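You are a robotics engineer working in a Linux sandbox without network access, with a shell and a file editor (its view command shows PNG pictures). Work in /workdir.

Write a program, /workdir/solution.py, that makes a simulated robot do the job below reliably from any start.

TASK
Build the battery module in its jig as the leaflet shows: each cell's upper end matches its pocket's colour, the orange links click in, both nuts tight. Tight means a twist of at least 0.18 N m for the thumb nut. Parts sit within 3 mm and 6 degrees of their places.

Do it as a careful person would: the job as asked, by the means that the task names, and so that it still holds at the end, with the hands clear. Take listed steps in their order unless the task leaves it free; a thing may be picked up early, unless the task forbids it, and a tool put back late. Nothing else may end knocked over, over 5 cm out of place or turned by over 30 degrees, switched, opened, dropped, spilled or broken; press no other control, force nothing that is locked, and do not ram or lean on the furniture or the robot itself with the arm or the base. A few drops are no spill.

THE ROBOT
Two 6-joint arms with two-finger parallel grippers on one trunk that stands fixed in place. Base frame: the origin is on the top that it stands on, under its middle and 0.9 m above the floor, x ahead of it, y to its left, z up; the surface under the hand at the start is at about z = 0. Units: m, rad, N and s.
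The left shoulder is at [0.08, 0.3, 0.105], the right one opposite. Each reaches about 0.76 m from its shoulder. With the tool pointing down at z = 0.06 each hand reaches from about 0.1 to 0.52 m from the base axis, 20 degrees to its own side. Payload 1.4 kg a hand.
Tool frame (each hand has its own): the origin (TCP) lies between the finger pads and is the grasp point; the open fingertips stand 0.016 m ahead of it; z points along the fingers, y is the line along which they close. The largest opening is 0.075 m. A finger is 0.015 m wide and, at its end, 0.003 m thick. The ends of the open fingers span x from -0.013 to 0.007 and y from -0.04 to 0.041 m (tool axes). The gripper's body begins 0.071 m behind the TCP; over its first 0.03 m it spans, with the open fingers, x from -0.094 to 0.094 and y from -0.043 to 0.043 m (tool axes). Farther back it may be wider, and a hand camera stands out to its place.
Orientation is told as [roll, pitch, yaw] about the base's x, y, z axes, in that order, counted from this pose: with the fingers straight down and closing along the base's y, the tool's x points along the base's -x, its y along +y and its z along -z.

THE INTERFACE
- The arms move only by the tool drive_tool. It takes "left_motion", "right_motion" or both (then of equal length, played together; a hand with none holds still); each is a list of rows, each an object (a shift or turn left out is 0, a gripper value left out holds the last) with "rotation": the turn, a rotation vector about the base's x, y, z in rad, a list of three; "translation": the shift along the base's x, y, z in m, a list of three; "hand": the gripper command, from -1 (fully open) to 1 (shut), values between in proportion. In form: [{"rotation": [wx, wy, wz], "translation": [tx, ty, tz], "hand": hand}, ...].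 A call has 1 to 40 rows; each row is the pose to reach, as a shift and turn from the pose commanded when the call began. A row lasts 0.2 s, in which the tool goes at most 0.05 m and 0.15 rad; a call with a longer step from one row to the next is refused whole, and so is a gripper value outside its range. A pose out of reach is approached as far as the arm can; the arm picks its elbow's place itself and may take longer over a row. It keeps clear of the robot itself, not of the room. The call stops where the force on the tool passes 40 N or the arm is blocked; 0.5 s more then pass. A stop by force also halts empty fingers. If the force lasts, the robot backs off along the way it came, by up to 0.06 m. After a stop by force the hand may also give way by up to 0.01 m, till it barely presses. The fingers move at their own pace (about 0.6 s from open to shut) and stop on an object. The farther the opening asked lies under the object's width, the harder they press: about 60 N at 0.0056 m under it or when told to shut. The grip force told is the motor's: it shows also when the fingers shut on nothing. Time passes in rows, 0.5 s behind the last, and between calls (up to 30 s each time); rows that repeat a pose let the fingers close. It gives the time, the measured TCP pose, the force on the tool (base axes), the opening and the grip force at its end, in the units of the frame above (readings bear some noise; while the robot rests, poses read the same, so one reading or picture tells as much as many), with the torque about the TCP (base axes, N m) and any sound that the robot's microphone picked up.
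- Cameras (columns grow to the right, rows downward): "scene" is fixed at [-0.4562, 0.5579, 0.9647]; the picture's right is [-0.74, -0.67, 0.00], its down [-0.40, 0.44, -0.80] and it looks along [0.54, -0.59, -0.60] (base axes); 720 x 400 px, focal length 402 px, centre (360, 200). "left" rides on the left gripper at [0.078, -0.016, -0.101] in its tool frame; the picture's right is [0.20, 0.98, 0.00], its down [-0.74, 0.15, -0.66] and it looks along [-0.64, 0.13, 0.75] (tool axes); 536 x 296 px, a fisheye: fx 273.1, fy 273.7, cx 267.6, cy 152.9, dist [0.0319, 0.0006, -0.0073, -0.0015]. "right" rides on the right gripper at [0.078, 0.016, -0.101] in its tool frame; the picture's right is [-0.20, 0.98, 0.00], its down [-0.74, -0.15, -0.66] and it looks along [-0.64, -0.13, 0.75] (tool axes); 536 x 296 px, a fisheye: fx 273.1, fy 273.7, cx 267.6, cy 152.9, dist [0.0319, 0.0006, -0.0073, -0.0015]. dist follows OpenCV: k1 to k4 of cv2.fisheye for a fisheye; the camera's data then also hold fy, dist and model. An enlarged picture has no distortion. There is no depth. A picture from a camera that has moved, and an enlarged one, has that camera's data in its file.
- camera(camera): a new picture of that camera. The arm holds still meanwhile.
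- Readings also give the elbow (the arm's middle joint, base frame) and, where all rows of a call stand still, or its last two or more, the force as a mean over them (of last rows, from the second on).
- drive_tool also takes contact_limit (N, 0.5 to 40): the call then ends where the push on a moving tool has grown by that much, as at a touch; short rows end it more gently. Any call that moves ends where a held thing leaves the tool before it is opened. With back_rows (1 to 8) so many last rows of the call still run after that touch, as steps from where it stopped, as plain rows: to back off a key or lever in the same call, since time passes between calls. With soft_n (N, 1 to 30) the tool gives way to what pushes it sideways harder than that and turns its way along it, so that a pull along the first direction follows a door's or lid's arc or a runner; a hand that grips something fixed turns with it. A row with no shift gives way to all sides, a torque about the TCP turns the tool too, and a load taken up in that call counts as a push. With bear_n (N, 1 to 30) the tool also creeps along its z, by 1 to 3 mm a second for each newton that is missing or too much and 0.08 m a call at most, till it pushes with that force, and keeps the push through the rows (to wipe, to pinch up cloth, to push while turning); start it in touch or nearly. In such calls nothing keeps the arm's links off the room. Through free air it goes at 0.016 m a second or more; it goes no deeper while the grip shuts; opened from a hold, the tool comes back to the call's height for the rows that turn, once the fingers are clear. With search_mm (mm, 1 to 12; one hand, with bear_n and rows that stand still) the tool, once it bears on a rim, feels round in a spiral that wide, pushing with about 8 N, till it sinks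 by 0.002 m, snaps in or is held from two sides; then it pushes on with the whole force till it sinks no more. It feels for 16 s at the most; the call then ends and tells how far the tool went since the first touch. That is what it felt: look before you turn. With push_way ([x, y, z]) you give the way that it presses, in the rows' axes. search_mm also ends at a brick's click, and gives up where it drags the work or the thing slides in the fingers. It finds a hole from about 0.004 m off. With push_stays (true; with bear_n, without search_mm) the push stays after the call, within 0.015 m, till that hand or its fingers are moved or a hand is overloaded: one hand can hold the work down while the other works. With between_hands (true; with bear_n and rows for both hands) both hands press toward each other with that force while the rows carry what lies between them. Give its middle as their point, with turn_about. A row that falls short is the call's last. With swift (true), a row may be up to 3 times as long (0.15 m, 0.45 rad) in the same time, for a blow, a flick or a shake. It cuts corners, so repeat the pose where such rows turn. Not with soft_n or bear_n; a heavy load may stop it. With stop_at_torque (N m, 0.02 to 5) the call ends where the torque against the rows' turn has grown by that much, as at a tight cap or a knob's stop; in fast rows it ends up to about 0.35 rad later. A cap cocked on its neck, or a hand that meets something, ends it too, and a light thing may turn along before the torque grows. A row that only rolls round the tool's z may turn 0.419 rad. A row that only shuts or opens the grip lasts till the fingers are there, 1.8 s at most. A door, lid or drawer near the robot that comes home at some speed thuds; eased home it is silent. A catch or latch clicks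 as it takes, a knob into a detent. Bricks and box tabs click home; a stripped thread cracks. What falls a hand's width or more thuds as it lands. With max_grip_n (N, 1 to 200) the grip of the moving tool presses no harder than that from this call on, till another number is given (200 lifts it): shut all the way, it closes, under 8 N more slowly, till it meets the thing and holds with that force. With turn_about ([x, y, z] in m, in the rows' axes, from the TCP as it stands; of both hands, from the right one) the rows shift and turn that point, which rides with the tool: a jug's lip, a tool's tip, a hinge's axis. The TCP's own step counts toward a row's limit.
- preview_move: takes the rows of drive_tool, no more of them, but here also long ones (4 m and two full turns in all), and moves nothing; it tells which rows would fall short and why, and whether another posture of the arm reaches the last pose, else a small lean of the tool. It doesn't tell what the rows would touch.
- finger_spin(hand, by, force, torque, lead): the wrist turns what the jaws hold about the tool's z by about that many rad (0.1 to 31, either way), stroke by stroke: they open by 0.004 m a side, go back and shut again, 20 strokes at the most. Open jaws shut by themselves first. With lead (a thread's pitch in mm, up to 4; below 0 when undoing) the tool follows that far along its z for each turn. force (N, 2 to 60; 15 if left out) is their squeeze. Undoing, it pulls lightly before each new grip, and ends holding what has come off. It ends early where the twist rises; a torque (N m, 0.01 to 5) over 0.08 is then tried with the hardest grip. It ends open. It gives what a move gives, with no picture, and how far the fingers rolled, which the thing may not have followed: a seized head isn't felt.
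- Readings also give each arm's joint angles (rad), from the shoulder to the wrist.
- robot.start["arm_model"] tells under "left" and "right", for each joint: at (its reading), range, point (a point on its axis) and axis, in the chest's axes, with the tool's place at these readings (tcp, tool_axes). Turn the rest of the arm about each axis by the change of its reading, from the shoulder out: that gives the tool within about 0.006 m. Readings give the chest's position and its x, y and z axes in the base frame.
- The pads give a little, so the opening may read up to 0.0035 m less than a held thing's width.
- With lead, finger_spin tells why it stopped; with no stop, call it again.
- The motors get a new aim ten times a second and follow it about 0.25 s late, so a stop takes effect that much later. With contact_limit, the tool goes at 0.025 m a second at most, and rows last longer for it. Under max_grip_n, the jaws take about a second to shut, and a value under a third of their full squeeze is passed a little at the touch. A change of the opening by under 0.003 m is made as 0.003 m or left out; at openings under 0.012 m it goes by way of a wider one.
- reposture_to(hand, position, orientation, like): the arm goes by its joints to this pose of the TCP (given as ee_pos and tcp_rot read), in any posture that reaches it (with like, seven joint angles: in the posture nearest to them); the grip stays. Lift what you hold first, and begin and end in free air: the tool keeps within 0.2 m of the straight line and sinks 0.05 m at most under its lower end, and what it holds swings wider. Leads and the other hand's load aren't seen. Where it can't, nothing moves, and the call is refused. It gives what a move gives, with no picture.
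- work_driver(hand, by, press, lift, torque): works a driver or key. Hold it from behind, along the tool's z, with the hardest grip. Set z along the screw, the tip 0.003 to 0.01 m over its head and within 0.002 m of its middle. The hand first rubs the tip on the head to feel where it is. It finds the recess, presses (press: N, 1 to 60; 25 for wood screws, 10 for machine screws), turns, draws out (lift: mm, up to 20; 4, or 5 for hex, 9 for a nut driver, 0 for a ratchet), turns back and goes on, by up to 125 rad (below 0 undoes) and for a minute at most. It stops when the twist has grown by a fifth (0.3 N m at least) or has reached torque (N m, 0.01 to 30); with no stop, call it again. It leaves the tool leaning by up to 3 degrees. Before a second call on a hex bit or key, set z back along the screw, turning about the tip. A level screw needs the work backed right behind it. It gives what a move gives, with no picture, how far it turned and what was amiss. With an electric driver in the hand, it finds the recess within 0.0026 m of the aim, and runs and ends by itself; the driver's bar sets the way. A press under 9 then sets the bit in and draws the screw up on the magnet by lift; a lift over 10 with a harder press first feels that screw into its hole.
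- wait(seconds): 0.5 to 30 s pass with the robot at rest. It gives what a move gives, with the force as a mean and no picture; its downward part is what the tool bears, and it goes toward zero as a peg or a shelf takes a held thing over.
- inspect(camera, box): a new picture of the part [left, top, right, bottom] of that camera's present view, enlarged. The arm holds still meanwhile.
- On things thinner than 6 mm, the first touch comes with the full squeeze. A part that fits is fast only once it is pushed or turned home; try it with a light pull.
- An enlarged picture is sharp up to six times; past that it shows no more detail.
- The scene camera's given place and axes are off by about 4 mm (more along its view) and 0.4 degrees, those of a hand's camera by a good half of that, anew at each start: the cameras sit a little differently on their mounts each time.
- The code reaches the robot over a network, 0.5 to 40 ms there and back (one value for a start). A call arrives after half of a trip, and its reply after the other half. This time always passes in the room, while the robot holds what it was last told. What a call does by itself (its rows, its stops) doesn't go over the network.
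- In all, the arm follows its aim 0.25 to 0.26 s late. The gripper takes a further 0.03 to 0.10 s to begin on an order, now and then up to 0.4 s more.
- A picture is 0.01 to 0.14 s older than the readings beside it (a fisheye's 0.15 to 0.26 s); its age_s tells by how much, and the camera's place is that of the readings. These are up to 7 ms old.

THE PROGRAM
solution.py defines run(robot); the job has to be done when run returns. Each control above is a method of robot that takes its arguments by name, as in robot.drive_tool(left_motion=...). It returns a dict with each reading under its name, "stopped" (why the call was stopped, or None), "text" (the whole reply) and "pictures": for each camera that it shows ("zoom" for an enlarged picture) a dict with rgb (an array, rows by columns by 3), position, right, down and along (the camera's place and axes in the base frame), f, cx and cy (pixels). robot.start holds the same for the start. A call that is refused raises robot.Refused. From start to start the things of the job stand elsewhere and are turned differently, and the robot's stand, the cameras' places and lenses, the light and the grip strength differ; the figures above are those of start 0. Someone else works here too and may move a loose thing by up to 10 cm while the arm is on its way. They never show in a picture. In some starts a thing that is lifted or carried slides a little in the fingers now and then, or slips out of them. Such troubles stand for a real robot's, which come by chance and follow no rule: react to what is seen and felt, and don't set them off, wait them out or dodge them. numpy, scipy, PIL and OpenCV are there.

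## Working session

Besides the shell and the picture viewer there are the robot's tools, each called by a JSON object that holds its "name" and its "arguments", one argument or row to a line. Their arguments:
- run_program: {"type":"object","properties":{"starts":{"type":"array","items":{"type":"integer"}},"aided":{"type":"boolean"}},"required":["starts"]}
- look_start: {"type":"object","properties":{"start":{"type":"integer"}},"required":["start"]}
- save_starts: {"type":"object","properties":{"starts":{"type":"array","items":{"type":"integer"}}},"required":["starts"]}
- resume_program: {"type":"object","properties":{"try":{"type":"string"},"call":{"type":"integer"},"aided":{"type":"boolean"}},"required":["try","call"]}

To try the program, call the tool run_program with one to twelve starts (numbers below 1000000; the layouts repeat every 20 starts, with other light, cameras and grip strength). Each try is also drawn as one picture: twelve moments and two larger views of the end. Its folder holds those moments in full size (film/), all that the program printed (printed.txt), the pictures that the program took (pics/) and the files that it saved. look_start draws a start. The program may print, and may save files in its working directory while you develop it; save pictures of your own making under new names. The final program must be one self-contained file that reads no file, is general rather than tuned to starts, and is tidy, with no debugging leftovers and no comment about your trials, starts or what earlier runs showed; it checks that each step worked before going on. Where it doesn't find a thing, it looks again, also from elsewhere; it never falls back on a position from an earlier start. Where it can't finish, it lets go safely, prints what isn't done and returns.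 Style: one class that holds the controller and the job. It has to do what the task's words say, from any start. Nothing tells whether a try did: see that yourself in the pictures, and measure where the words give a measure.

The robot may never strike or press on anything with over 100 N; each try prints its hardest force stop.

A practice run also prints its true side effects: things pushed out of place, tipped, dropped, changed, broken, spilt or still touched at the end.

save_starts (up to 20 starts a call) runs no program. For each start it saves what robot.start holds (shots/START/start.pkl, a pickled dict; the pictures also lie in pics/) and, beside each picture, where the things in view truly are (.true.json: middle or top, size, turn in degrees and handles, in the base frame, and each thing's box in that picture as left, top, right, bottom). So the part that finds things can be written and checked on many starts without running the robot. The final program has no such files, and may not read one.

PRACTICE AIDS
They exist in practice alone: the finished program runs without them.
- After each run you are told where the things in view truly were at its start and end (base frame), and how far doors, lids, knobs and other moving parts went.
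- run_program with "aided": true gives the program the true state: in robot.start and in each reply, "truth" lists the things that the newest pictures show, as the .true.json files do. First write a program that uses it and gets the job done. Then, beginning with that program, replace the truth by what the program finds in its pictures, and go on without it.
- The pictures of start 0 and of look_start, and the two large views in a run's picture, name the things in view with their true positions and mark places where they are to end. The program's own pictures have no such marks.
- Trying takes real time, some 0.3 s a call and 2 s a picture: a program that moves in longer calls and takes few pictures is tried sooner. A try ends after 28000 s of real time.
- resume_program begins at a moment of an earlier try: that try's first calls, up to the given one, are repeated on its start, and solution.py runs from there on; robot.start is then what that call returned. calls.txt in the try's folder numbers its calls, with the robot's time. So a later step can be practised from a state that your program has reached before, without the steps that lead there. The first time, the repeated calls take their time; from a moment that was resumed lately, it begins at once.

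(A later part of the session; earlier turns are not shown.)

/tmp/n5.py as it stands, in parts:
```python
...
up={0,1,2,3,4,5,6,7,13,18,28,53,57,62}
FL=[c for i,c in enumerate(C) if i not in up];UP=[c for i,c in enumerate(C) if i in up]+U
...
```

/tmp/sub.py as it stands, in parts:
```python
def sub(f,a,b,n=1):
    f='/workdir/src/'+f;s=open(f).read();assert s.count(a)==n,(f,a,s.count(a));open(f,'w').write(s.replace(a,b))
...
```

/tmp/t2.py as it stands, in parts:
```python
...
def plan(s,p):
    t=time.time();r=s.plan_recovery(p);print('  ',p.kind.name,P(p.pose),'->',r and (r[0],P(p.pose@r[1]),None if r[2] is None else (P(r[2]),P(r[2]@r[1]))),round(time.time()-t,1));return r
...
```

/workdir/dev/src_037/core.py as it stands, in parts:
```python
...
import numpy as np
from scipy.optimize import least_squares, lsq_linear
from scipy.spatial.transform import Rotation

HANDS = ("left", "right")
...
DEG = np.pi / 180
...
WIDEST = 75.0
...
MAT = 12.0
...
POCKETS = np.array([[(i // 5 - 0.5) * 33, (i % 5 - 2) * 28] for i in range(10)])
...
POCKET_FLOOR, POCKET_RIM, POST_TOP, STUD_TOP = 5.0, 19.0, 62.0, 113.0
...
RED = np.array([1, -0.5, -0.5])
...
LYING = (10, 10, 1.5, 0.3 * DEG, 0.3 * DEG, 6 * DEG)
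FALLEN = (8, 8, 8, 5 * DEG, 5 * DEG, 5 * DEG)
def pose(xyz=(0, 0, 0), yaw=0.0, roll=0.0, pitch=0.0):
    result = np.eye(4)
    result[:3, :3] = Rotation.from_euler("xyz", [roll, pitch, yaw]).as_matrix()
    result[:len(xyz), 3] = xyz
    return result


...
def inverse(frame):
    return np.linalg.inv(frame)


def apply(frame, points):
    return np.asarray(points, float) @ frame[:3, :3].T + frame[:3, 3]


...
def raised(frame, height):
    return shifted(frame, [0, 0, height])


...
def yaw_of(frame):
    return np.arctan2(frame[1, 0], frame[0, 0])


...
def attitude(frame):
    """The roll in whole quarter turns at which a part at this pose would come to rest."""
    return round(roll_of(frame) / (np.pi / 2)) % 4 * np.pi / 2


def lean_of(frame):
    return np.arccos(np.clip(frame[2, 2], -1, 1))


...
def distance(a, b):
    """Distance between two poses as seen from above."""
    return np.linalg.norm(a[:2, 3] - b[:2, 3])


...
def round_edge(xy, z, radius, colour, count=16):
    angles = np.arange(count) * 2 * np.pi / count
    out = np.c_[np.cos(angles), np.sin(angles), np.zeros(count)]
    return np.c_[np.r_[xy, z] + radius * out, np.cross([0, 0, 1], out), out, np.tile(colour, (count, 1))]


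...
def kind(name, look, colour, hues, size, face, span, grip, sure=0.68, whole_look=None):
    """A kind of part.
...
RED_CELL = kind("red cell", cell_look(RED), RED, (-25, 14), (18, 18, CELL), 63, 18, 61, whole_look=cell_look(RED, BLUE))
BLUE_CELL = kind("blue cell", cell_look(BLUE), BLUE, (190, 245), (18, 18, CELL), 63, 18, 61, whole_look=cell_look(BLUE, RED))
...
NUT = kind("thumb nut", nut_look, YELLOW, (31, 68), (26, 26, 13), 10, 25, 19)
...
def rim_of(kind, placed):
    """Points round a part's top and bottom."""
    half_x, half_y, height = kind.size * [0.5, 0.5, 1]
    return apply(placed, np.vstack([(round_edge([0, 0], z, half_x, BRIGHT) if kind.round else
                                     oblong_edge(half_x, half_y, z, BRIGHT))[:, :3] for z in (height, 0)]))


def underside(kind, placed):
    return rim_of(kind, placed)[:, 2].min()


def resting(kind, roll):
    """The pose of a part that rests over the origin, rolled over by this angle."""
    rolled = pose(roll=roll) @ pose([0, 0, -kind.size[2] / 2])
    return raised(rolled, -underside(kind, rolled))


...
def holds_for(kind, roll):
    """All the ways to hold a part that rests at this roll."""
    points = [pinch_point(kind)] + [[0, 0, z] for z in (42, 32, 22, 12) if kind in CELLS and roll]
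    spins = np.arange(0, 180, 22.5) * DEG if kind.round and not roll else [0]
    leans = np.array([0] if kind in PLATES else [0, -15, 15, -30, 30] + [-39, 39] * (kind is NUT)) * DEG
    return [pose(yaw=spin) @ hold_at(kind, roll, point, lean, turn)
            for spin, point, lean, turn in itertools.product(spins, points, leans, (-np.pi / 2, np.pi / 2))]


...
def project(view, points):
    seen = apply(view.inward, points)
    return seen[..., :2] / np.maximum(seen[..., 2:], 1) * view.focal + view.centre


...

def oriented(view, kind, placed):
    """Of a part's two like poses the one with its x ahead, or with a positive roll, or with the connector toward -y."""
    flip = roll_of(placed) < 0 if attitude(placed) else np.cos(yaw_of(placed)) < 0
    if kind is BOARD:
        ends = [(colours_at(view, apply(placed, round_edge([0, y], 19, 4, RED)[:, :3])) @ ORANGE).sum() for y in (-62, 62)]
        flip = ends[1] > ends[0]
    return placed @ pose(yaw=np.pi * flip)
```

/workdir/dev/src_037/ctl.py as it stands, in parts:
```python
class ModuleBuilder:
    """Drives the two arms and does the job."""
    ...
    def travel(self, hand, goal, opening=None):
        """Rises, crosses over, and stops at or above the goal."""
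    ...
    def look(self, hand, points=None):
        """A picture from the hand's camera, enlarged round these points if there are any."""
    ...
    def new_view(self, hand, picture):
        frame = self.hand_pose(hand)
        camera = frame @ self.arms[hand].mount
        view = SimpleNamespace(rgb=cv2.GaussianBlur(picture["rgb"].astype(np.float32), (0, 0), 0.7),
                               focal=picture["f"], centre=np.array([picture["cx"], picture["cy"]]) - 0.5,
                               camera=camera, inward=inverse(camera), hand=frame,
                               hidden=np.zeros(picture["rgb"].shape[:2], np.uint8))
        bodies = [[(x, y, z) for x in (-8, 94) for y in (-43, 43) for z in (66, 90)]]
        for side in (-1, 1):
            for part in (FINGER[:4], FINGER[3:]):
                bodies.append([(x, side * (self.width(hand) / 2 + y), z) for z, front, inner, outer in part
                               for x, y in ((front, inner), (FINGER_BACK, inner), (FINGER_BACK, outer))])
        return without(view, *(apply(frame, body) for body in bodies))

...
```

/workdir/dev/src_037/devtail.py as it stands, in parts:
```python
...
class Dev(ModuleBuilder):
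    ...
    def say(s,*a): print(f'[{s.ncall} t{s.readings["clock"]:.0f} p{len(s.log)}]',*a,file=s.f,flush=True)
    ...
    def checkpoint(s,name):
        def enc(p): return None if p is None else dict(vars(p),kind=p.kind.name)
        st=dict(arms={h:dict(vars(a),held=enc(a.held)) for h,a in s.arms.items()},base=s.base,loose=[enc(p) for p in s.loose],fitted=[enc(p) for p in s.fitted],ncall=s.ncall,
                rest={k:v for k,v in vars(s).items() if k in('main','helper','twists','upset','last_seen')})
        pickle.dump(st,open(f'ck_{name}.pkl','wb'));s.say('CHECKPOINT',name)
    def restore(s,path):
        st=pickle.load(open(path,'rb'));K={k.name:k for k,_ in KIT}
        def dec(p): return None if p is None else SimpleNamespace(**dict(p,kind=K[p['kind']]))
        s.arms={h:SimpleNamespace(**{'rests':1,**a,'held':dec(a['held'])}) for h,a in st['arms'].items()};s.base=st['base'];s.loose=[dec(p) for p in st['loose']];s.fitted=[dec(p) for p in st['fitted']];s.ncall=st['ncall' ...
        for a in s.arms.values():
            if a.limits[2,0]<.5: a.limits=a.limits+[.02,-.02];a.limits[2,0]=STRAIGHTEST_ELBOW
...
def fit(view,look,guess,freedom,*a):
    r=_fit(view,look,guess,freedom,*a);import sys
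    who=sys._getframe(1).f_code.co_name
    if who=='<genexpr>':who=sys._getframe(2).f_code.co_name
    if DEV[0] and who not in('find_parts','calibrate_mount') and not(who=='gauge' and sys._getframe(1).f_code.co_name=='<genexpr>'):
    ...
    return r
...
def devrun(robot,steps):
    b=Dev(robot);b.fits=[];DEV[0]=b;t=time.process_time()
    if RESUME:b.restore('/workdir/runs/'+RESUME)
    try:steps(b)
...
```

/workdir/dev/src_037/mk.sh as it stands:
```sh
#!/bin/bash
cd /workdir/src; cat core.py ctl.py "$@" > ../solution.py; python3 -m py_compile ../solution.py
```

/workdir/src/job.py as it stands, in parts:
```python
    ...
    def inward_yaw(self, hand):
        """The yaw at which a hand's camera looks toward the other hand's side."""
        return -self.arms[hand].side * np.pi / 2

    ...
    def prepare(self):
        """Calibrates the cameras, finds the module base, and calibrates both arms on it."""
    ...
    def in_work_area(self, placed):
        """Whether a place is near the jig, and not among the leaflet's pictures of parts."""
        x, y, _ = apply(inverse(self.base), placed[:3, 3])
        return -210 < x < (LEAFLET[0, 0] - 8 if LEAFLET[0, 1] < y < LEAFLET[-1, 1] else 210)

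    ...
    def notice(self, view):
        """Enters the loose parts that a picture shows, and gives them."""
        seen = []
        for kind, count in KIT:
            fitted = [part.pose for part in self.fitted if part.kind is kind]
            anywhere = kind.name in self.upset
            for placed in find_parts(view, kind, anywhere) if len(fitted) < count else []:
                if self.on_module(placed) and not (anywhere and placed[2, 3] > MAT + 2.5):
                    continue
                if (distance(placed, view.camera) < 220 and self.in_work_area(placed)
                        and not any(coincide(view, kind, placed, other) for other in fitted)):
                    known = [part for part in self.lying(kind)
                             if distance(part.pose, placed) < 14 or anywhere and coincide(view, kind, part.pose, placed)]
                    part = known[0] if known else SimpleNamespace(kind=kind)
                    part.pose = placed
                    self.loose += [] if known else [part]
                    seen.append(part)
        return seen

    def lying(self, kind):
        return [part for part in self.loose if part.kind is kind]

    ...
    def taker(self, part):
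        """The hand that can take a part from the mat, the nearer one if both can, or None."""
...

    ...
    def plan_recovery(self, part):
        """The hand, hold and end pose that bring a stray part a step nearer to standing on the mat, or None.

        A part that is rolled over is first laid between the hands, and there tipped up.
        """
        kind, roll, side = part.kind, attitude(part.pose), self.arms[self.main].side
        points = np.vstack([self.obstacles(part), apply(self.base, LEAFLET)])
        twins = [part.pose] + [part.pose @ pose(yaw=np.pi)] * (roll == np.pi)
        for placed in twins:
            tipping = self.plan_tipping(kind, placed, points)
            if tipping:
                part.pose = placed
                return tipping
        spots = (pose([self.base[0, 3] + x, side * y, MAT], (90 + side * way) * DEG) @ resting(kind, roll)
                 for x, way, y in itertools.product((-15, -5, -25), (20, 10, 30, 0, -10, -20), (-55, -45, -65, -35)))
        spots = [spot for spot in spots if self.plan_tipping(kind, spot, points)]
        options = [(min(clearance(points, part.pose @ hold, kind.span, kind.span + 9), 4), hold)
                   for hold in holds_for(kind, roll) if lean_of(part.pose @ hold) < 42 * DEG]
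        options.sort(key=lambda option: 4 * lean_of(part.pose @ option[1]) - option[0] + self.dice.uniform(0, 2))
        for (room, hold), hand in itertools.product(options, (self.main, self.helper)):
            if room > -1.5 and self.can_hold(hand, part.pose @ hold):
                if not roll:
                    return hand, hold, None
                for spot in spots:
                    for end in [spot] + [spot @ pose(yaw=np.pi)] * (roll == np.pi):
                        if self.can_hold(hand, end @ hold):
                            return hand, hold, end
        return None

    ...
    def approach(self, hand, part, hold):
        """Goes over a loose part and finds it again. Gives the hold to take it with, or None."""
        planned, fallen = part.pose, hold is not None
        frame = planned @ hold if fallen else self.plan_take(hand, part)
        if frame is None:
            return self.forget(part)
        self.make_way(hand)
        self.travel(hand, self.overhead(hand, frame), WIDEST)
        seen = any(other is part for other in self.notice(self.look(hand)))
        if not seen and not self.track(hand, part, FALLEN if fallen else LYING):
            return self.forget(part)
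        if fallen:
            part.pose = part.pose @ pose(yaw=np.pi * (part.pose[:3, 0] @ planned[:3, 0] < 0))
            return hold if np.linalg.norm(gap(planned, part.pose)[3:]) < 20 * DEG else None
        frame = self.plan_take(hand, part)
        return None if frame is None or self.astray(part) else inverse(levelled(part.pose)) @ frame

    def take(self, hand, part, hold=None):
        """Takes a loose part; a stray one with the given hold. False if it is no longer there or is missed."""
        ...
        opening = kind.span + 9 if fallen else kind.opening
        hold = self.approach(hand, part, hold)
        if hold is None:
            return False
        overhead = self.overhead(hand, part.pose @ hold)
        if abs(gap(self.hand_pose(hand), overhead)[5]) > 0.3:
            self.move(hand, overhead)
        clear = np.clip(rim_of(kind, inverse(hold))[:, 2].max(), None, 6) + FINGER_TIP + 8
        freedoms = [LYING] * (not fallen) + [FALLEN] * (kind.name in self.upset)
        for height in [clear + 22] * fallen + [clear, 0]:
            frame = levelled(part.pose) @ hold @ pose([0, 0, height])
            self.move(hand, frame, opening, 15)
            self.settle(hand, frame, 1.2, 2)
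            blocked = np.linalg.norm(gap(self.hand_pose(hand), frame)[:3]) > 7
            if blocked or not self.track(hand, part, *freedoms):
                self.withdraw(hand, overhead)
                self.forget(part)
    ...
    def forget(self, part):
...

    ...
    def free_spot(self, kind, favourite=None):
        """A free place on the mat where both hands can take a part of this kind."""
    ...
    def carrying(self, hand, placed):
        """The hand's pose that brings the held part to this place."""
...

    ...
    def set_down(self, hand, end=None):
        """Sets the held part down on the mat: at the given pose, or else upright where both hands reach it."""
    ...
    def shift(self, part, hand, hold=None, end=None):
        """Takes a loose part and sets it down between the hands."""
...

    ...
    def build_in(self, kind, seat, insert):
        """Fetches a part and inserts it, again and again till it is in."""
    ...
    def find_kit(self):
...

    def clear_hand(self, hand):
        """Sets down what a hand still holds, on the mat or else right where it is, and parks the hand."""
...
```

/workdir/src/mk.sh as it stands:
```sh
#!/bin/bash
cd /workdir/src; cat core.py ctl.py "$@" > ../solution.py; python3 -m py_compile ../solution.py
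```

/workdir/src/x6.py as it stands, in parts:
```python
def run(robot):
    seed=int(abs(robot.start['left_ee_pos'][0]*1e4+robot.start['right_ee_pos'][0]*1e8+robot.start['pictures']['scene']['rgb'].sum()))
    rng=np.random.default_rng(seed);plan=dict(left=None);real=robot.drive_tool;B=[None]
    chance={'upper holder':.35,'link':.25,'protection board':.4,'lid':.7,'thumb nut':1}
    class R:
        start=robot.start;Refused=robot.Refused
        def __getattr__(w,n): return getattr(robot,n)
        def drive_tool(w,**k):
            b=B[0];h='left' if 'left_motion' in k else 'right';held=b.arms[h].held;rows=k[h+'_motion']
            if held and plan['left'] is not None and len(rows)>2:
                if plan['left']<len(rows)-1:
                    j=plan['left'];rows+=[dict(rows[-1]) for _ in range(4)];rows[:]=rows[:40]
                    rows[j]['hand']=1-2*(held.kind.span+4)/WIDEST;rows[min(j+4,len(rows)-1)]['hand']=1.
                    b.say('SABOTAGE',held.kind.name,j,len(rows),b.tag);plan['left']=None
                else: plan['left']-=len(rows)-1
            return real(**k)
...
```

View /tmp/m.png

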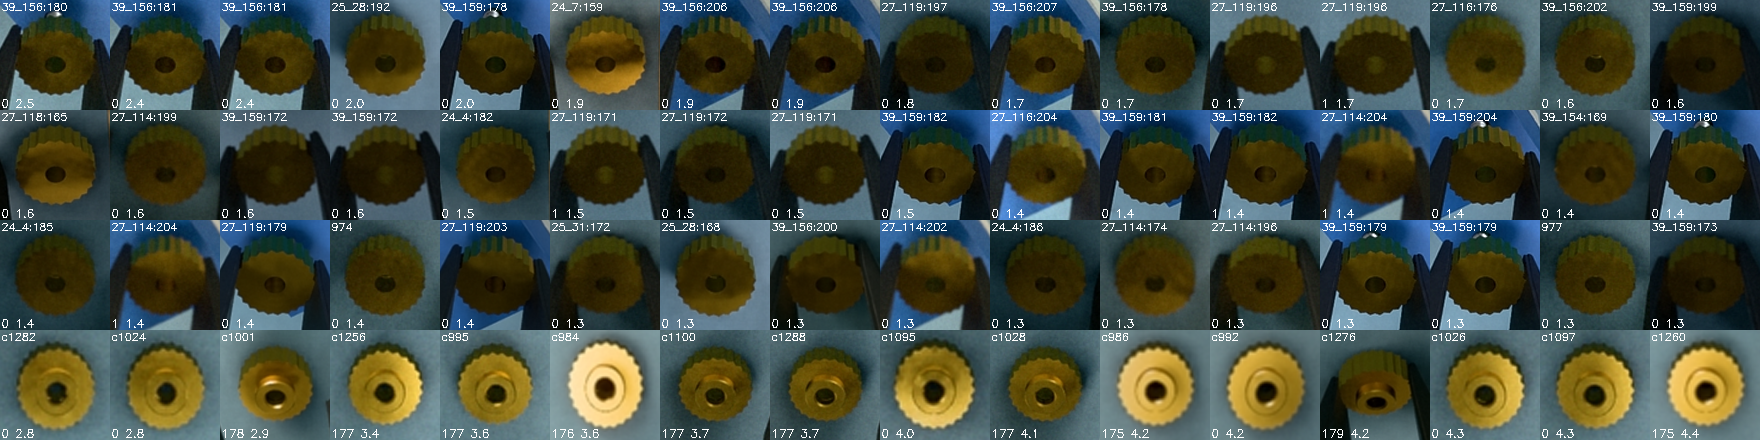

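```bash
cd /workdir/src; python3 - <<'E'
exec(open('/tmp/sub.py').read())
sub('core.py','from scipy.optimize import least_squares, lsq_linear\n','from scipy.optimize import least_squares, lsq_linear\nfrom scipy.signal import detrend\n')
sub('core.py','if kind.round and not roll else [0]\n    leans','if kind.round and roll in (0, np.pi) else [0]\n    leans')
sub('core.py','''def oriented(view''','''def shows_collar(view, placed):
    """Whether the upper face of a nut that lies flat has a collar round its hole, rather than being smooth."""
    rings = [round_edge([0, 0], 13 * (placed[2, 2] > 0), radius, RED, 240)[:, :3] for radius in np.linspace(4.5, 9, 10)]
    pixels = project(view, apply(placed, rings)).astype(np.float32)
    sectors = cv2.remap(view.rgb, pixels, None, cv2.INTER_LINEAR)[..., :2].reshape(len(rings), 12, -1).mean(2)
    return np.median(detrend(sectors, axis=0).std(0) / (sectors.mean(0) + 20)) > 0.018


def oriented(view''')
sub('ctl.py','camera=camera, inward=inverse(camera), hand=frame,','camera=camera, inward=inverse(camera), hand=frame, arm=hand,')
sub('job.py','''                    part.pose = placed
                    self.loose +=''','''                    part.pose = self.right_way_up(view, placed) if anywhere and kind is NUT else placed
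                    self.loose +=''')
sub('job.py','''    def lying(self, kind):''','''    def right_way_up(self, view, placed):
        """The pose of a nut that may have fallen. If it lies flat, an enlarged picture tells which face is up."""
        if abs(placed[2, 2]) < np.cos(25 * DEG):
            return placed
        roll = np.pi * shows_collar(self.look(view.arm, rim_of(NUT, placed)), placed)
        if roll != attitude(placed):
            placed = placed @ pose([0, 0, NUT.size[2]], roll=np.pi)
        if abs(placed[2, 2]) < np.cos(9 * DEG) or abs(underside(NUT, placed) - MAT) > 8:
            return fit(view, nut_look, placed, FALLEN).pose
        return fit(view, nut_look, pose([*placed[:2, 3], MAT]) @ resting(NUT, roll), LYING).pose

    def lying(self, kind):''')
sub('job.py','''        twins = [part.pose] + [part.pose @ pose(yaw=np.pi)] * (roll == np.pi)
        for placed in twins:
''','''        twins = [pose(yaw=turn * DEG) for turn in range(0, 360, 360 if roll != np.pi else 15 if kind.round else 180)]
        for placed in part.pose @ twins:
''')
sub('job.py','for end in [spot] + [spot @ pose(yaw=np.pi)] * (roll == np.pi):','for end in spot @ twins:')
sub('job.py','''            part.pose = part.pose @ pose(yaw=np.pi * (part.pose[:3, 0] @ planned[:3, 0] < 0))
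''','''            spin = yaw_of(inverse(part.pose) @ planned)
            part.pose = part.pose @ pose(yaw=spin if part.kind.round else np.pi * round(spin / np.pi))
''')
sub('job.py','freedoms = [LYING] * (not fallen) + [FALLEN]','freedoms = [LYING] * int(not fallen or lean_of(part.pose) > 179 * DEG) + [FALLEN]')
E
cat > x8.py <<'E'
MAXCALLS=1500
def run(robot):
    seed=int(abs(robot.start['left_ee_pos'][0]*1e4+robot.start['right_ee_pos'][0]*1e8+robot.start['pictures']['scene']['rgb'].sum()))
    rng=np.random.default_rng(seed);plan=dict(left=None);real=robot.drive_tool;B=[None]
    class R:
        start=robot.start;Refused=robot.Refused
        def __getattr__(w,n): return getattr(robot,n)
        def drive_tool(w,**k):
            b=B[0];h='left' if 'left_motion' in k else 'right';held=b.arms[h].held;rows=k[h+'_motion']
            if held and plan['left'] is not None and len(rows)>2:
                if plan['left']<len(rows)-2:
                    j=plan['left'];rows+=[dict(rows[-1]) for _ in range(4)];rows[:]=rows[:40]
                    rows[j]['hand']=1-2*(held.kind.span+4)/WIDEST;rows[min(j+4,len(rows)-1)]['hand']=1-2*(held.kind.span+20)/WIDEST
                    b.say('SABOTAGE',held.kind.name,j,len(rows),b.tag);plan['left']=None
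                else: plan['left']-=len(rows)-2
            return real(**k)
    def where(b,w): b.say('TRUTH',[(t['name'][-4:],np.round(1000*np.array(t['centre'])).astype(int).tolist(),t.get('tilt')) for t in b.truth or [] if w in t['name'] and (w=='nut' or t.get('tilt',0)>8)])
    def steps(b):
        B[0]=b;b.prepare();b.find_kit();b.checkpoint('survey')
        plan_recovery=b.plan_recovery
        def pr(p): where(b,p.kind.name[-3:].replace('ell','cell'));return plan_recovery(p)
        b.plan_recovery=pr
        def trial(name,fn):
            n=b.ncall;b.snags=0
            try: fn();print('ok',name,b.ncall-n,end='; ');return True
            except RuntimeError as e:
                b.say('FAILED',traceback.format_exc());print('FAILED',name,b.ncall,e,end='; ')
                for h in HANDS: b.clear_hand(h)
            finally: plan['left']=None;b.checkpoint(str(b.ncall))
        def nut_round():
            b.build_in(NUT,None,lambda seat:b.set_down(b.main) or True);where(b,'nut')
        def flip():
            part=min(b.lying(NUT),key=lambda p:distance(p.pose,b.base));h=b.taker(part)
            if not b.take(h,part): return
            spot=b.free_spot(NUT);b.travel(h,b.carrying(h,raised(spot,45)))
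            b.arms[h].held.turn=b.inward_yaw(h);b.set_down(h)
            part=b.loose[-1];part.pose=part.pose@pose([0,0,13],roll=np.pi)
            track,notice=b.track,b.notice;b.track=lambda *a:True;b.notice=lambda v:[];gauge=b.gauge;b.gauge=lambda *a:True
            try:
                for _ in range(3):
                    part=b.loose[-1]
                    if not attitude(part.pose): break
                    b.shift(part,*ModuleBuilder.plan_recovery(b,part))
            finally: b.track,b.notice,b.gauge=track,notice,gauge
            b.forget(b.loose[-1]);b.upset.add(NUT.name);b.say('FLIPPED')
        trial('flip',flip);good=trial('flipped nut',nut_round)
        for i in range(3):
            if good: plan['left']=int(rng.integers(2,9));good=trial('nut',nut_round)
        for index in (0,2,4,6,8,1,3,5):
            plan['left']=int(rng.integers(3,11))
            if not trial('cell',lambda:b.build_in((RED_CELL,BLUE_CELL)[index%2],pose([*POCKETS[index],POCKET_FLOOR]),b.insert_cell)): break
    devrun(R(),steps)
E
./mk.sh job.py devtail.py x8.py; cat >> /tmp/n6.py <<'E'
exec(open('/tmp/n5.py').read().split("if __name__")[0])
print(np.mean([shows_collar(v,T) for _,v,T in FL]),np.mean([shows_collar(v,T) for _,v,T in UP]))
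b=restore('039_start156/ck_fit_lid.pkl',150);b.dice=np.random.default_rng(0)
for xy in ((241,-54),(280,-85),(224,-136),(300,-30),(330,100)):
    p=b.lying(NUT)[0];p.pose=pose([*xy,MAT])@resting(NUT,np.pi);t=time.time();r=b.plan_recovery(p)
    print(xy,P(p.pose),r and (r[0],P(p.pose@r[1]),P(r[2]),P(r[2]@r[1])),round(time.time()-t,1))
E
python3 /tmp/n6.py
```

```text
1.0 0.002909090909090909
(241, -54) [241. -54.  25. 180.   0. -60.] ('left', array([ 233.3,  -58.4,   29.1,    0. ,   40. , -150. ]), array([246.6, -50.8,  26.5,  97. ,   0. , -60. ]), array([ 249.2,  -49.3,   35.8,   -0. ,  -43. , -150. ])) 0.0
(280, -85) [280. -85.  25. 180.   0.   0.] ('right', array([280. , -85. ,  31. ,   0. ,   0. ,  67.5]), array([235.9, -55. ,  25. , 180. ,   0. , 110. ]), array([235.9, -55. ,  31. ,   0. ,   0. , 177.5])) 1.1
(224, -136) [ 224. -136.   25.  180.    0.    0.] ('right', array([ 227. , -134.8,   30.6,   -0. ,   15. ,   22.5]), array([235.9, -55. ,  25. , 180. ,   0. , 110. ]), array([233.7, -52.6,  30.6,  -0. ,  15. , 132.5])) 1.0
(300, -30) [300. -30.  25. 180.   0.   0.] ('left', array([300. , -30. ,  31. ,  -0. ,   0. ,  22.5]), array([235.9, -55. ,  25. , 180. ,  -0. ,  35. ]), array([235.9, -55. ,  31. ,  -0. ,  -0. ,  57.5])) 1.1
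(330, 100) [330. 100.  25. 180.   0.   0.] ('left', array([330. ,  96.8,  30.6,   0. ,  15. , -90. ]), array([235.9, -55. ,  25. , 180. ,   0. , 110. ]), array([238.9, -53.9,  30.6,   0. ,  15. ,  20. ])) 1.1
```

```bash
cd /workdir/src; python3 - <<'E'
exec(open('/tmp/sub.py').read())
sub('job.py','for placed in part.pose @ twins:','for placed in sorted(part.pose @ twins, key=lambda twin: -np.cos(yaw_of(twin) - (90 + side * 20) * DEG)):')
sub('job.py','for end in spot @ twins:','for end in sorted(spot @ twins, key=lambda twin: -np.cos(yaw_of(twin @ hold) - self.inward_yaw(hand))):')
E
./mk.sh job.py devtail.py x8.py; python3 /tmp/n6.py
```

```text
1.0 0.002909090909090909
(241, -54) [ 241.  -54.   25. -180.    0.  105.] ('left', array([249.6, -51.7,  29.1,   0. ,  40. ,  15. ]), array([234.8, -55.7,  26.5,  97. ,   0. , 105. ]), array([231.9, -56.4,  35.8,  -0. , -43. ,  15. ])) 0.0
(280, -85) [280. -85.  25. 180.   0.   0.] ('right', array([280. , -85. ,  31. ,   0. ,   0. ,  67.5]), array([235.9, -55. ,  25. , 180. ,  -0. ,  20. ]), array([235.9, -55. ,  31. ,  -0. ,  -0. ,  87.5])) 1.2
(224, -136) [ 224. -136.   25.  180.    0.    0.] ('right', array([ 227. , -134.8,   30.6,   -0. ,   15. ,   22.5]), array([235.9, -55. ,  25. , 180. ,   0. ,  65. ]), array([236. , -51.8,  30.6,  -0. ,  15. ,  87.5])) 1.1
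(300, -30) [300. -30.  25. 180.   0.   0.] ('left', array([300. , -30. ,  31. ,  -0. ,   0. ,  22.5]), array([ 235.9,  -55. ,   25. , -180. ,    0. , -115. ]), array([235.9, -55. ,  31. ,   0. ,  -0. , -92.5])) 1.1
(330, 100) [330. 100.  25. 180.   0.   0.] ('left', array([330. ,  96.8,  30.6,   0. ,  15. , -90. ]), array([235.9, -55. ,  25. , 180. ,   0. , -10. ]), array([ 235.3,  -58.2,   30.6,    0. ,   15. , -100. ])) 1.1
```

{"name": "run_program", "arguments": {
  "starts": [1,6,9,114,156,31],
  "aided": true
}}

```text
start 1: the program ran to its end; ended at 1318 s after 826 calls; force stops 0; side effects: none; picture: runs/042_start1/film.png
truly, at the start (base frame, m): module cell middle [0.284, 0.401, 0.045], turned -90.0 degrees; module cell middle [0.284, 0.329, 0.045], turned -90.0 degrees; module cell middle [0.284, 0.365, 0.045], turned -90.0 degrees; module cell middle [0.284, 0.293, 0.045], turned -90.0 degrees; module cell middle [0.284, 0.257, 0.045], turned -90.0 degrees; module cell middle [0.328, 0.401, 0.045], turned -90.0 degrees; module cell middle [0.328, 0.329, 0.045], turned -90.0 degrees; module cell middle [0.328, 0.365, 0.045], turned -90.0 degrees; module cell middle [0.328, 0.293, 0.045], turned -90.0 degrees; module cell middle [0.328, 0.257, 0.045], turned -90.0 degrees; upper cell holder middle [0.356, 0.127, 0.018], turned -90.0 degrees; protection board middle [0.386, 0.329, 0.023], turned -90.0 degrees; module lid middle [0.382, -0.214, 0.026], turned -90.0 degrees; cell link middle [0.286, -0.132, 0.019], turned -90.0 degrees; cell link middle [0.286, -0.17, 0.019], turned -90.0 degrees; cell link middle [0.286, -0.208, 0.019], turned -90.0 degrees
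truly, at the end (base frame, m): module cell middle [0.272, 0.099, 0.05], turned -2.0 degrees; module cell middle [0.284, 0.329, 0.045], turned -90.0 degrees; module cell middle [0.24, 0.183, 0.05], turned -91.0 degrees; module cell middle [0.284, 0.293, 0.045], turned -90.0 degrees; module cell middle [0.23, 0.312, 0.021], turned 90.0 degrees; module cell middle [0.328, 0.401, 0.045], turned -90.0 degrees; module cell middle [0.24, 0.128, 0.05], turned -87.0 degrees; module cell middle [0.328, 0.365, 0.045], turned -90.0 degrees; module cell middle [0.24, 0.072, 0.05], turned -59.0 degrees; module cell middle [0.328, 0.257, 0.045], turned -90.0 degrees; upper cell holder middle [0.356, 0.127, 0.018], turned -90.0 degrees; protection board middle [0.386, 0.329, 0.023], turned -90.0 degrees; module lid middle [0.382, -0.214, 0.026], turned -90.0 degrees; cell link middle [0.286, -0.132, 0.019], turned -90.0 degrees; cell link middle [0.286, -0.17, 0.019], turned -90.0 degrees; cell link middle [0.286, -0.208, 0.019], turned -90.0 degrees
ok flip 96; ok flipped nut 221; ok nut 29; ok nut 32; ok nut 30; ok cell 69; ok cell 85; ok cell 73; ok cell 144; FAILED cell 824 no red cell could be taken; cpu 262 pics 262

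start 6: the program ran to its end; ended at 699 s after 416 calls; force stops 0; side effects: none; picture: runs/042_start6/film.png
truly, at the start (base frame, m): module cell middle [0.284, 0.401, 0.045], turned -90.0 degrees; module cell middle [0.284, 0.329, 0.045], turned -90.0 degrees; module cell middle [0.284, 0.365, 0.045], turned -90.0 degrees; module cell middle [0.284, 0.293, 0.045], turned -90.0 degrees; module cell middle [0.284, 0.257, 0.045], turned -90.0 degrees; module cell middle [0.328, 0.401, 0.045], turned -90.0 degrees; module cell middle [0.328, 0.329, 0.045], turned -90.0 degrees; module cell middle [0.328, 0.365, 0.045], turned -90.0 degrees; module cell middle [0.328, 0.293, 0.045], turned -90.0 degrees; module cell middle [0.328, 0.257, 0.045], turned -90.0 degrees; upper cell holder middle [0.356, 0.127, 0.018], turned -90.0 degrees; protection board middle [0.386, 0.329, 0.023], turned -90.0 degrees; module lid middle [0.382, -0.214, 0.026], turned -90.0 degrees; cell link middle [0.286, -0.132, 0.019], turned -90.0 degrees; cell link middle [0.286, -0.17, 0.019], turned -90.0 degrees; cell link middle [0.286, -0.208, 0.019], turned -90.0 degrees
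truly, at the end (base frame, m): module cell middle [0.24, 0.183, 0.05], turned 22.0 degrees; module cell middle [0.284, 0.33, 0.045], turned -93.0 degrees; module cell middle [0.24, 0.127, 0.05], turned -91.0 degrees; module cell middle [0.284, 0.293, 0.045], turned -92.0 degrees; module cell middle [0.299, 0.277, 0.037], turned -27.0 degrees; module cell middle [0.328, 0.401, 0.045], turned -90.0 degrees; module cell middle [0.311, 0.169, 0.021], turned -177.0 degrees; module cell middle [0.328, 0.365, 0.045], turned -90.0 degrees; module cell middle [0.239, 0.071, 0.05], turned -70.0 degrees; module cell middle [0.328, 0.257, 0.045], turned -90.0 degrees; upper cell holder middle [0.356, 0.127, 0.018], turned -90.0 degrees; protection board middle [0.386, 0.329, 0.023], turned -90.0 degrees; module lid middle [0.382, -0.214, 0.026], turned -90.0 degrees; cell link middle [0.286, -0.132, 0.019], turned -90.0 degrees; cell link middle [0.286, -0.17, 0.019], turned -90.0 degrees; cell link middle [0.286, -0.208, 0.019], turned -90.0 degrees
ok flip 29; ok flipped nut 25; ok nut 27; ok nut 33; ok nut 27; ok cell 71; ok cell 67; ok cell 90; FAILED cell 414 no red cell could be taken; cpu 157 pics 138

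start 9: the program ran to its end; ended at 803 s after 508 calls; force stops 0; side effects: none; picture: runs/042_start9/film.png
truly, at the start (base frame, m): module cell middle [0.284, 0.401, 0.045], turned -90.0 degrees; module cell middle [0.284, 0.329, 0.045], turned -90.0 degrees; module cell middle [0.284, 0.365, 0.045], turned -90.0 degrees; module cell middle [0.284, 0.293, 0.045], turned -90.0 degrees; module cell middle [0.284, 0.257, 0.045], turned -90.0 degrees; module cell middle [0.328, 0.401, 0.045], turned -90.0 degrees; module cell middle [0.328, 0.329, 0.045], turned -90.0 degrees; module cell middle [0.328, 0.365, 0.045], turned -90.0 degrees; module cell middle [0.328, 0.293, 0.045], turned -90.0 degrees; module cell middle [0.328, 0.257, 0.045], turned -90.0 degrees; upper cell holder middle [0.356, 0.127, 0.018], turned -90.0 degrees; protection board middle [0.386, 0.329, 0.023], turned -90.0 degrees; module lid middle [0.382, -0.214, 0.026], turned -90.0 degrees; cell link middle [0.286, -0.132, 0.019], turned -90.0 degrees; cell link middle [0.286, -0.17, 0.019], turned -90.0 degrees; cell link middle [0.286, -0.208, 0.019], turned -90.0 degrees
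truly, at the end (base frame, m): module cell middle [0.21, 0.338, 0.021], turned 13.0 degrees; module cell middle [0.284, 0.329, 0.045], turned -90.0 degrees; module cell middle [0.24, 0.127, 0.05], turned -90.0 degrees; module cell middle [0.285, 0.293, 0.045], turned -90.0 degrees; module cell middle [0.252, -0.061, 0.021], turned -90.0 degrees; module cell middle [0.328, 0.401, 0.045], turned -90.0 degrees; module cell middle [0.331, 0.337, 0.037], turned 146.0 degrees; module cell middle [0.328, 0.365, 0.045], turned -90.0 degrees; module cell middle [0.24, 0.071, 0.05], turned -60.0 degrees; module cell middle [0.328, 0.257, 0.045], turned -90.0 degrees; upper cell holder middle [0.356, 0.127, 0.018], turned -90.0 degrees; protection board middle [0.386, 0.329, 0.023], turned -90.0 degrees; module lid middle [0.382, -0.214, 0.026], turned -90.0 degrees; cell link middle [0.286, -0.132, 0.019], turned -90.0 degrees; cell link middle [0.286, -0.17, 0.019], turned -90.0 degrees; cell link middle [0.286, -0.208, 0.019], turned -90.0 degrees
ok flip 31; ok flipped nut 28; ok nut 26; ok nut 33; ok nut 33; ok cell 191; ok cell 71; FAILED cell 507 no red cell could be taken; cpu 189 pics 180

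start 114: the program ran to its end; ended at 933 s after 558 calls; force stops 0; side effects: none; picture: runs/042_start114/film.png
truly, at the start (base frame, m): module cell middle [0.284, 0.401, 0.045], turned -90.0 degrees; module cell middle [0.284, 0.329, 0.045], turned -90.0 degrees; module cell middle [0.284, 0.365, 0.045], turned -90.0 degrees; module cell middle [0.284, 0.293, 0.045], turned -90.0 degrees; module cell middle [0.284, 0.257, 0.045], turned -90.0 degrees; module cell middle [0.328, 0.401, 0.045], turned -90.0 degrees; module cell middle [0.328, 0.329, 0.045], turned -90.0 degrees; module cell middle [0.328, 0.365, 0.045], turned -90.0 degrees; module cell middle [0.328, 0.293, 0.045], turned -90.0 degrees; module cell middle [0.328, 0.257, 0.045], turned -90.0 degrees; upper cell holder middle [0.356, 0.127, 0.018], turned -90.0 degrees; protection board middle [0.386, 0.329, 0.023], turned -90.0 degrees; module lid middle [0.382, -0.214, 0.026], turned -90.0 degrees; cell link middle [0.286, -0.132, 0.019], turned -90.0 degrees; cell link middle [0.286, -0.17, 0.019], turned -90.0 degrees; cell link middle [0.286, -0.208, 0.019], turned -90.0 degrees
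truly, at the end (base frame, m): module cell middle [0.272, 0.1, 0.05], turned -50.0 degrees; module cell middle [0.284, 0.329, 0.045], turned -90.0 degrees; module cell middle [0.24, 0.183, 0.05], turned -90.0 degrees; module cell middle [0.284, 0.293, 0.045], turned -90.0 degrees; module cell middle [0.24, 0.072, 0.05], turned -32.0 degrees; module cell middle [0.328, 0.401, 0.045], turned -90.0 degrees; module cell middle [0.24, 0.128, 0.05], turned -91.0 degrees; module cell middle [0.328, 0.365, 0.045], turned -90.0 degrees; module cell middle [0.354, 0.232, 0.021], turned -90.0 degrees; module cell middle [0.328, 0.257, 0.045], turned -90.0 degrees; upper cell holder middle [0.356, 0.127, 0.018], turned -90.0 degrees; protection board middle [0.386, 0.329, 0.023], turned -90.0 degrees; module lid middle [0.382, -0.214, 0.026], turned -90.0 degrees; cell link middle [0.286, -0.132, 0.019], turned -90.0 degrees; cell link middle [0.286, -0.17, 0.019], turned -90.0 degrees; cell link middle [0.286, -0.208, 0.019], turned -90.0 degrees
ok flip 53; ok flipped nut 25; ok nut 28; ok nut 32; ok nut 29; ok cell 80; ok cell 99; ok cell 78; ok cell 87; FAILED cell 556 no red cell could be taken; cpu 255 pics 209

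start 156: the program ran to its end; ended at 828 s after 548 calls; force stops 0; side effects: none; picture: runs/042_start156/film.png
truly, at the start (base frame, m): module cell middle [0.284, 0.401, 0.045], turned -90.0 degrees; module cell middle [0.284, 0.329, 0.045], turned -90.0 degrees; module cell middle [0.284, 0.365, 0.045], turned -90.0 degrees; module cell middle [0.284, 0.293, 0.045], turned -90.0 degrees; module cell middle [0.284, 0.257, 0.045], turned -90.0 degrees; module cell middle [0.328, 0.401, 0.045], turned -90.0 degrees; module cell middle [0.328, 0.329, 0.045], turned -90.0 degrees; module cell middle [0.328, 0.365, 0.045], turned -90.0 degrees; module cell middle [0.328, 0.293, 0.045], turned -90.0 degrees; module cell middle [0.328, 0.257, 0.045], turned -90.0 degrees; upper cell holder middle [0.356, 0.127, 0.018], turned -90.0 degrees; protection board middle [0.386, 0.329, 0.023], turned -90.0 degrees; module lid middle [0.382, -0.214, 0.026], turned -90.0 degrees; cell link middle [0.286, -0.132, 0.019], turned -90.0 degrees; cell link middle [0.286, -0.17, 0.019], turned -90.0 degrees; cell link middle [0.286, -0.208, 0.019], turned -90.0 degrees
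truly, at the end (base frame, m): module cell middle [0.306, 0.39, 0.037], turned -107.0 degrees; module cell middle [0.284, 0.329, 0.045], turned -90.0 degrees; module cell middle [0.24, 0.128, 0.05], turned -90.0 degrees; module cell middle [0.284, 0.293, 0.045], turned -90.0 degrees; module cell middle [0.317, 0.199, 0.021], turned 179.0 degrees; module cell middle [0.327, 0.403, 0.045], turned -91.0 degrees; module cell middle [0.352, 0.293, 0.036], turned 83.0 degrees; module cell middle [0.328, 0.365, 0.045], turned -90.0 degrees; module cell middle [0.24, 0.071, 0.05], turned -60.0 degrees; module cell middle [0.328, 0.257, 0.045], turned -90.0 degrees; upper cell holder middle [0.356, 0.127, 0.018], turned -90.0 degrees; protection board middle [0.386, 0.329, 0.023], turned -90.0 degrees; module lid middle [0.382, -0.214, 0.026], turned -90.0 degrees; cell link middle [0.286, -0.132, 0.019], turned -90.0 degrees; cell link middle [0.286, -0.17, 0.019], turned -90.0 degrees; cell link middle [0.286, -0.208, 0.019], turned -90.0 degrees
ok flip 27; ok flipped nut 27; ok nut 30; ok nut 164; ok nut 27; ok cell 80; ok cell 89; FAILED cell 547 no red cell could be taken; cpu 198 pics 197

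start 31: the program ran to its end; ended at 749 s after 443 calls; force stops 0; side effects: none; picture: runs/042_start31/film.png
truly, at the start (base frame, m): module cell middle [0.284, 0.401, 0.045], turned -90.0 degrees; module cell middle [0.284, 0.329, 0.045], turned -90.0 degrees; module cell middle [0.284, 0.365, 0.045], turned -90.0 degrees; module cell middle [0.284, 0.293, 0.045], turned -90.0 degrees; module cell middle [0.284, 0.257, 0.045], turned -90.0 degrees; module cell middle [0.328, 0.401, 0.045], turned -90.0 degrees; module cell middle [0.328, 0.329, 0.045], turned -90.0 degrees; module cell middle [0.328, 0.365, 0.045], turned -90.0 degrees; module cell middle [0.328, 0.293, 0.045], turned -90.0 degrees; module cell middle [0.328, 0.257, 0.045], turned -90.0 degrees; upper cell holder middle [0.356, 0.127, 0.018], turned -90.0 degrees; protection board middle [0.386, 0.329, 0.023], turned -90.0 degrees; module lid middle [0.382, -0.214, 0.026], turned -90.0 degrees; cell link middle [0.286, -0.132, 0.019], turned -90.0 degrees; cell link middle [0.286, -0.17, 0.019], turned -90.0 degrees; cell link middle [0.286, -0.208, 0.019], turned -90.0 degrees
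truly, at the end (base frame, m): module cell middle [0.107, 0.402, 0.009], turned 174.0 degrees; module cell middle [0.284, 0.329, 0.045], turned -91.0 degrees; module cell middle [0.24, 0.183, 0.05], turned -89.0 degrees; module cell middle [0.284, 0.293, 0.045], turned -90.0 degrees; module cell middle [0.239, 0.071, 0.05], turned -89.0 degrees; module cell middle [0.328, 0.401, 0.045], turned -90.0 degrees; module cell middle [0.31, 0.314, 0.037], turned 3.0 degrees; module cell middle [0.328, 0.365, 0.045], turned -90.0 degrees; module cell middle [0.24, 0.127, 0.05], turned -87.0 degrees; module cell middle [0.328, 0.257, 0.045], turned -90.0 degrees; upper cell holder middle [0.356, 0.127, 0.018], turned -90.0 degrees; protection board middle [0.386, 0.329, 0.023], turned -90.0 degrees; module lid middle [0.382, -0.214, 0.026], turned -90.0 degrees; cell link middle [0.286, -0.132, 0.019], turned -90.0 degrees; cell link middle [0.286, -0.17, 0.019], turned -90.0 degrees; cell link middle [0.286, -0.208, 0.019], turned -90.0 degrees
ok flip 31; FAILED flipped nut 101 the right hand does not get where it is sent; ok cell 79; ok cell 80; ok cell 84; FAILED cell 442 no red cell could be taken; cpu 209 pics 179
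```

```bash
cd /workdir; cat > dev/ev2.sh <<'E'
#!/bin/bash
grep -E "SABOT|DROPPED|TRUTH|PLAN|FAILED|Error|<< take False|let_go False|LOWER False|FLIPPED|CHECKPOINT|meet|blocked" /workdir/runs/$1/dev.txt | sed -E 's/ t[0-9]+ / /;s/, /,/g' | awk -v a=${2:-0} -v b=${3:-9999} '{n=substr($1,2)+0} n>=a && n<=b' | cut -c1-${4:-170}
E
chmod +x dev/ev2.sh; dev/ev2.sh 042_start1 0 350
```

```text
[45 p20] CHECKPOINT survey
[141 p36] FLIPPED
[141 p36] CHECKPOINT 141
[146 p38] TRUTH []
[146 p38] PLAN thumb nut [248,-53,25,-180,0,0] ('right',[248,-53,31,0,0,135],([248,-55,25,180,0,-40],[248,-55,31,0,0,95])) 0.6
[171 p46] TRUTH []
[171 p46] PLAN thumb nut [248,-54,25,180,0,110] ('left',[256,-51,29,0,40,20],([242,-56,26,97,0,110],[239,-57,36,0,-43,20])) 0.0
[182 p50]     l 2 [265.3 -48.7  55.6] [-3.4 38.3 19.2] slack [0. 0. 0.] [0. 0. 0.] F [1.0,0.0,0.4]  w 33.5 0.1  stopped in row 2 (left hand): the arm was blocked; the com
[201 p54] TRUTH []
[201 p54] PLAN thumb nut [242,-57,25,90,0,110] ('left',[256,-51,35,0,40,20],([247,-55,14,7,0,110],[240,-57,29,0,-43,20])) 0.0
[214 p58]     l 4 [262.8 -44.2  54.1] [-4.2 39.5 18.4] slack [0. 0. 0.] [0. 0. 0.] F [-0.5,-0.7,0.5]  w 34.1 0.0  stopped in row 2 (left hand): the arm was blocked; the c
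[215 p58] << take False
[221 p61] TRUTH []
[221 p61] PLAN thumb nut [244,-54,18,92,0,116] ('left',[247,-52,30,0,13,-154],([242,-57,25,90,0,110],[245,-56,37,0,15,-160])) 0.5
[224 p62] << take False
[224 p62] TRUTH []
[224 p62] PLAN thumb nut [242,-54,30,125,5,108] ('left',[248,-52,39,5,-5,-162],([242,-57,25,90,0,110],[243,-57,36,0,30,-160])) 0.5
[233 p66] << take False
[236 p67] TRUTH []
[236 p67] PLAN thumb nut [243,-52,24,85,-1,115] ('left',[256,-47,35,1,35,25],([248,-50,14,7,0,115],[241,-53,29,0,-43,25])) 0.0
[247 p70]     l 4 [255.3 -49.   52.6] [-0.  39.7 22.9] slack [0. 0. 0.] [0. 0. 0.] F [-0.5,-0.1,0.3]  w 34.1 0.0  stopped in row 3 (left hand): the arm was blocked; the c
[248 p70] << take False
[254 p73] TRUTH []
[254 p73] PLAN thumb nut [243,-54,21,92,0,117] ('left',[247,-52,33,0,-13,27],([242,-57,25,90,0,110],[245,-56,37,0,-15,20])) 0.5
[279 p81] TRUTH []
[279 p81] PLAN thumb nut [242,-58,25,90,0,111] ('left',[256,-53,35,0,40,21],([248,-56,14,7,0,111],[240,-59,29,0,-43,21])) 0.0
[291 p85]     l 4 [253.3 -53.5  49.3] [-5.4 40.3 15. ] slack [0. 0. 0.] [0. 0. 0.] F [-0.7,0.4,-0.1]  w 34.1 0.0  stopped in row 3 (left hand): the arm was blocked; the c
[292 p85] << take False
[295 p86] TRUTH []
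[295 p86] PLAN thumb nut [255,-54,30,115,-6,-81] ('left',[250,-54,39,-6,5,8],([242,-57,25,90,0,110],[243,-57,36,0,30,-160])) 0.6
[299 p88] << take False
[299 p88] TRUTH []
[299 p88] PLAN thumb nut [238,-59,26,-91,-6,-75] ('left',[247,-55,38,6,-16,-167],([255,-53,25,-90,0,110],[245,-56,37,0,-15,20])) 0.5
[302 p90] << take False
[302 p90] TRUTH []
[302 p90] PLAN thumb nut [240,-59,33,-127,-4,-73] ('left',[244,-57,42,-4,-2,17],([255,-53,25,-90,0,110],[256,-52,35,0,-39,-160])) 0.5
[306 p93] << take False
[309 p94] TRUTH []
[309 p94] PLAN thumb nut [240,-56,22,86,1,105] ('left',[253,-52,32,-1,36,15],([246,-54,14,7,0,105],[238,-56,29,0,-43,15])) 0.0
[324 p98]     l 2 [248.4 -55.   41.8] [-2.8 40.1 16.2] slack [0. 0. 0.] [0. 0. 0.] F [-0.3,-0.7,0.1]  w 34.1 0.0  stopped in row 2 (left hand): the arm was blocked (forea
    raise RuntimeError(f"no {kind.name} could be taken")
RuntimeError: no red cell could be taken
```

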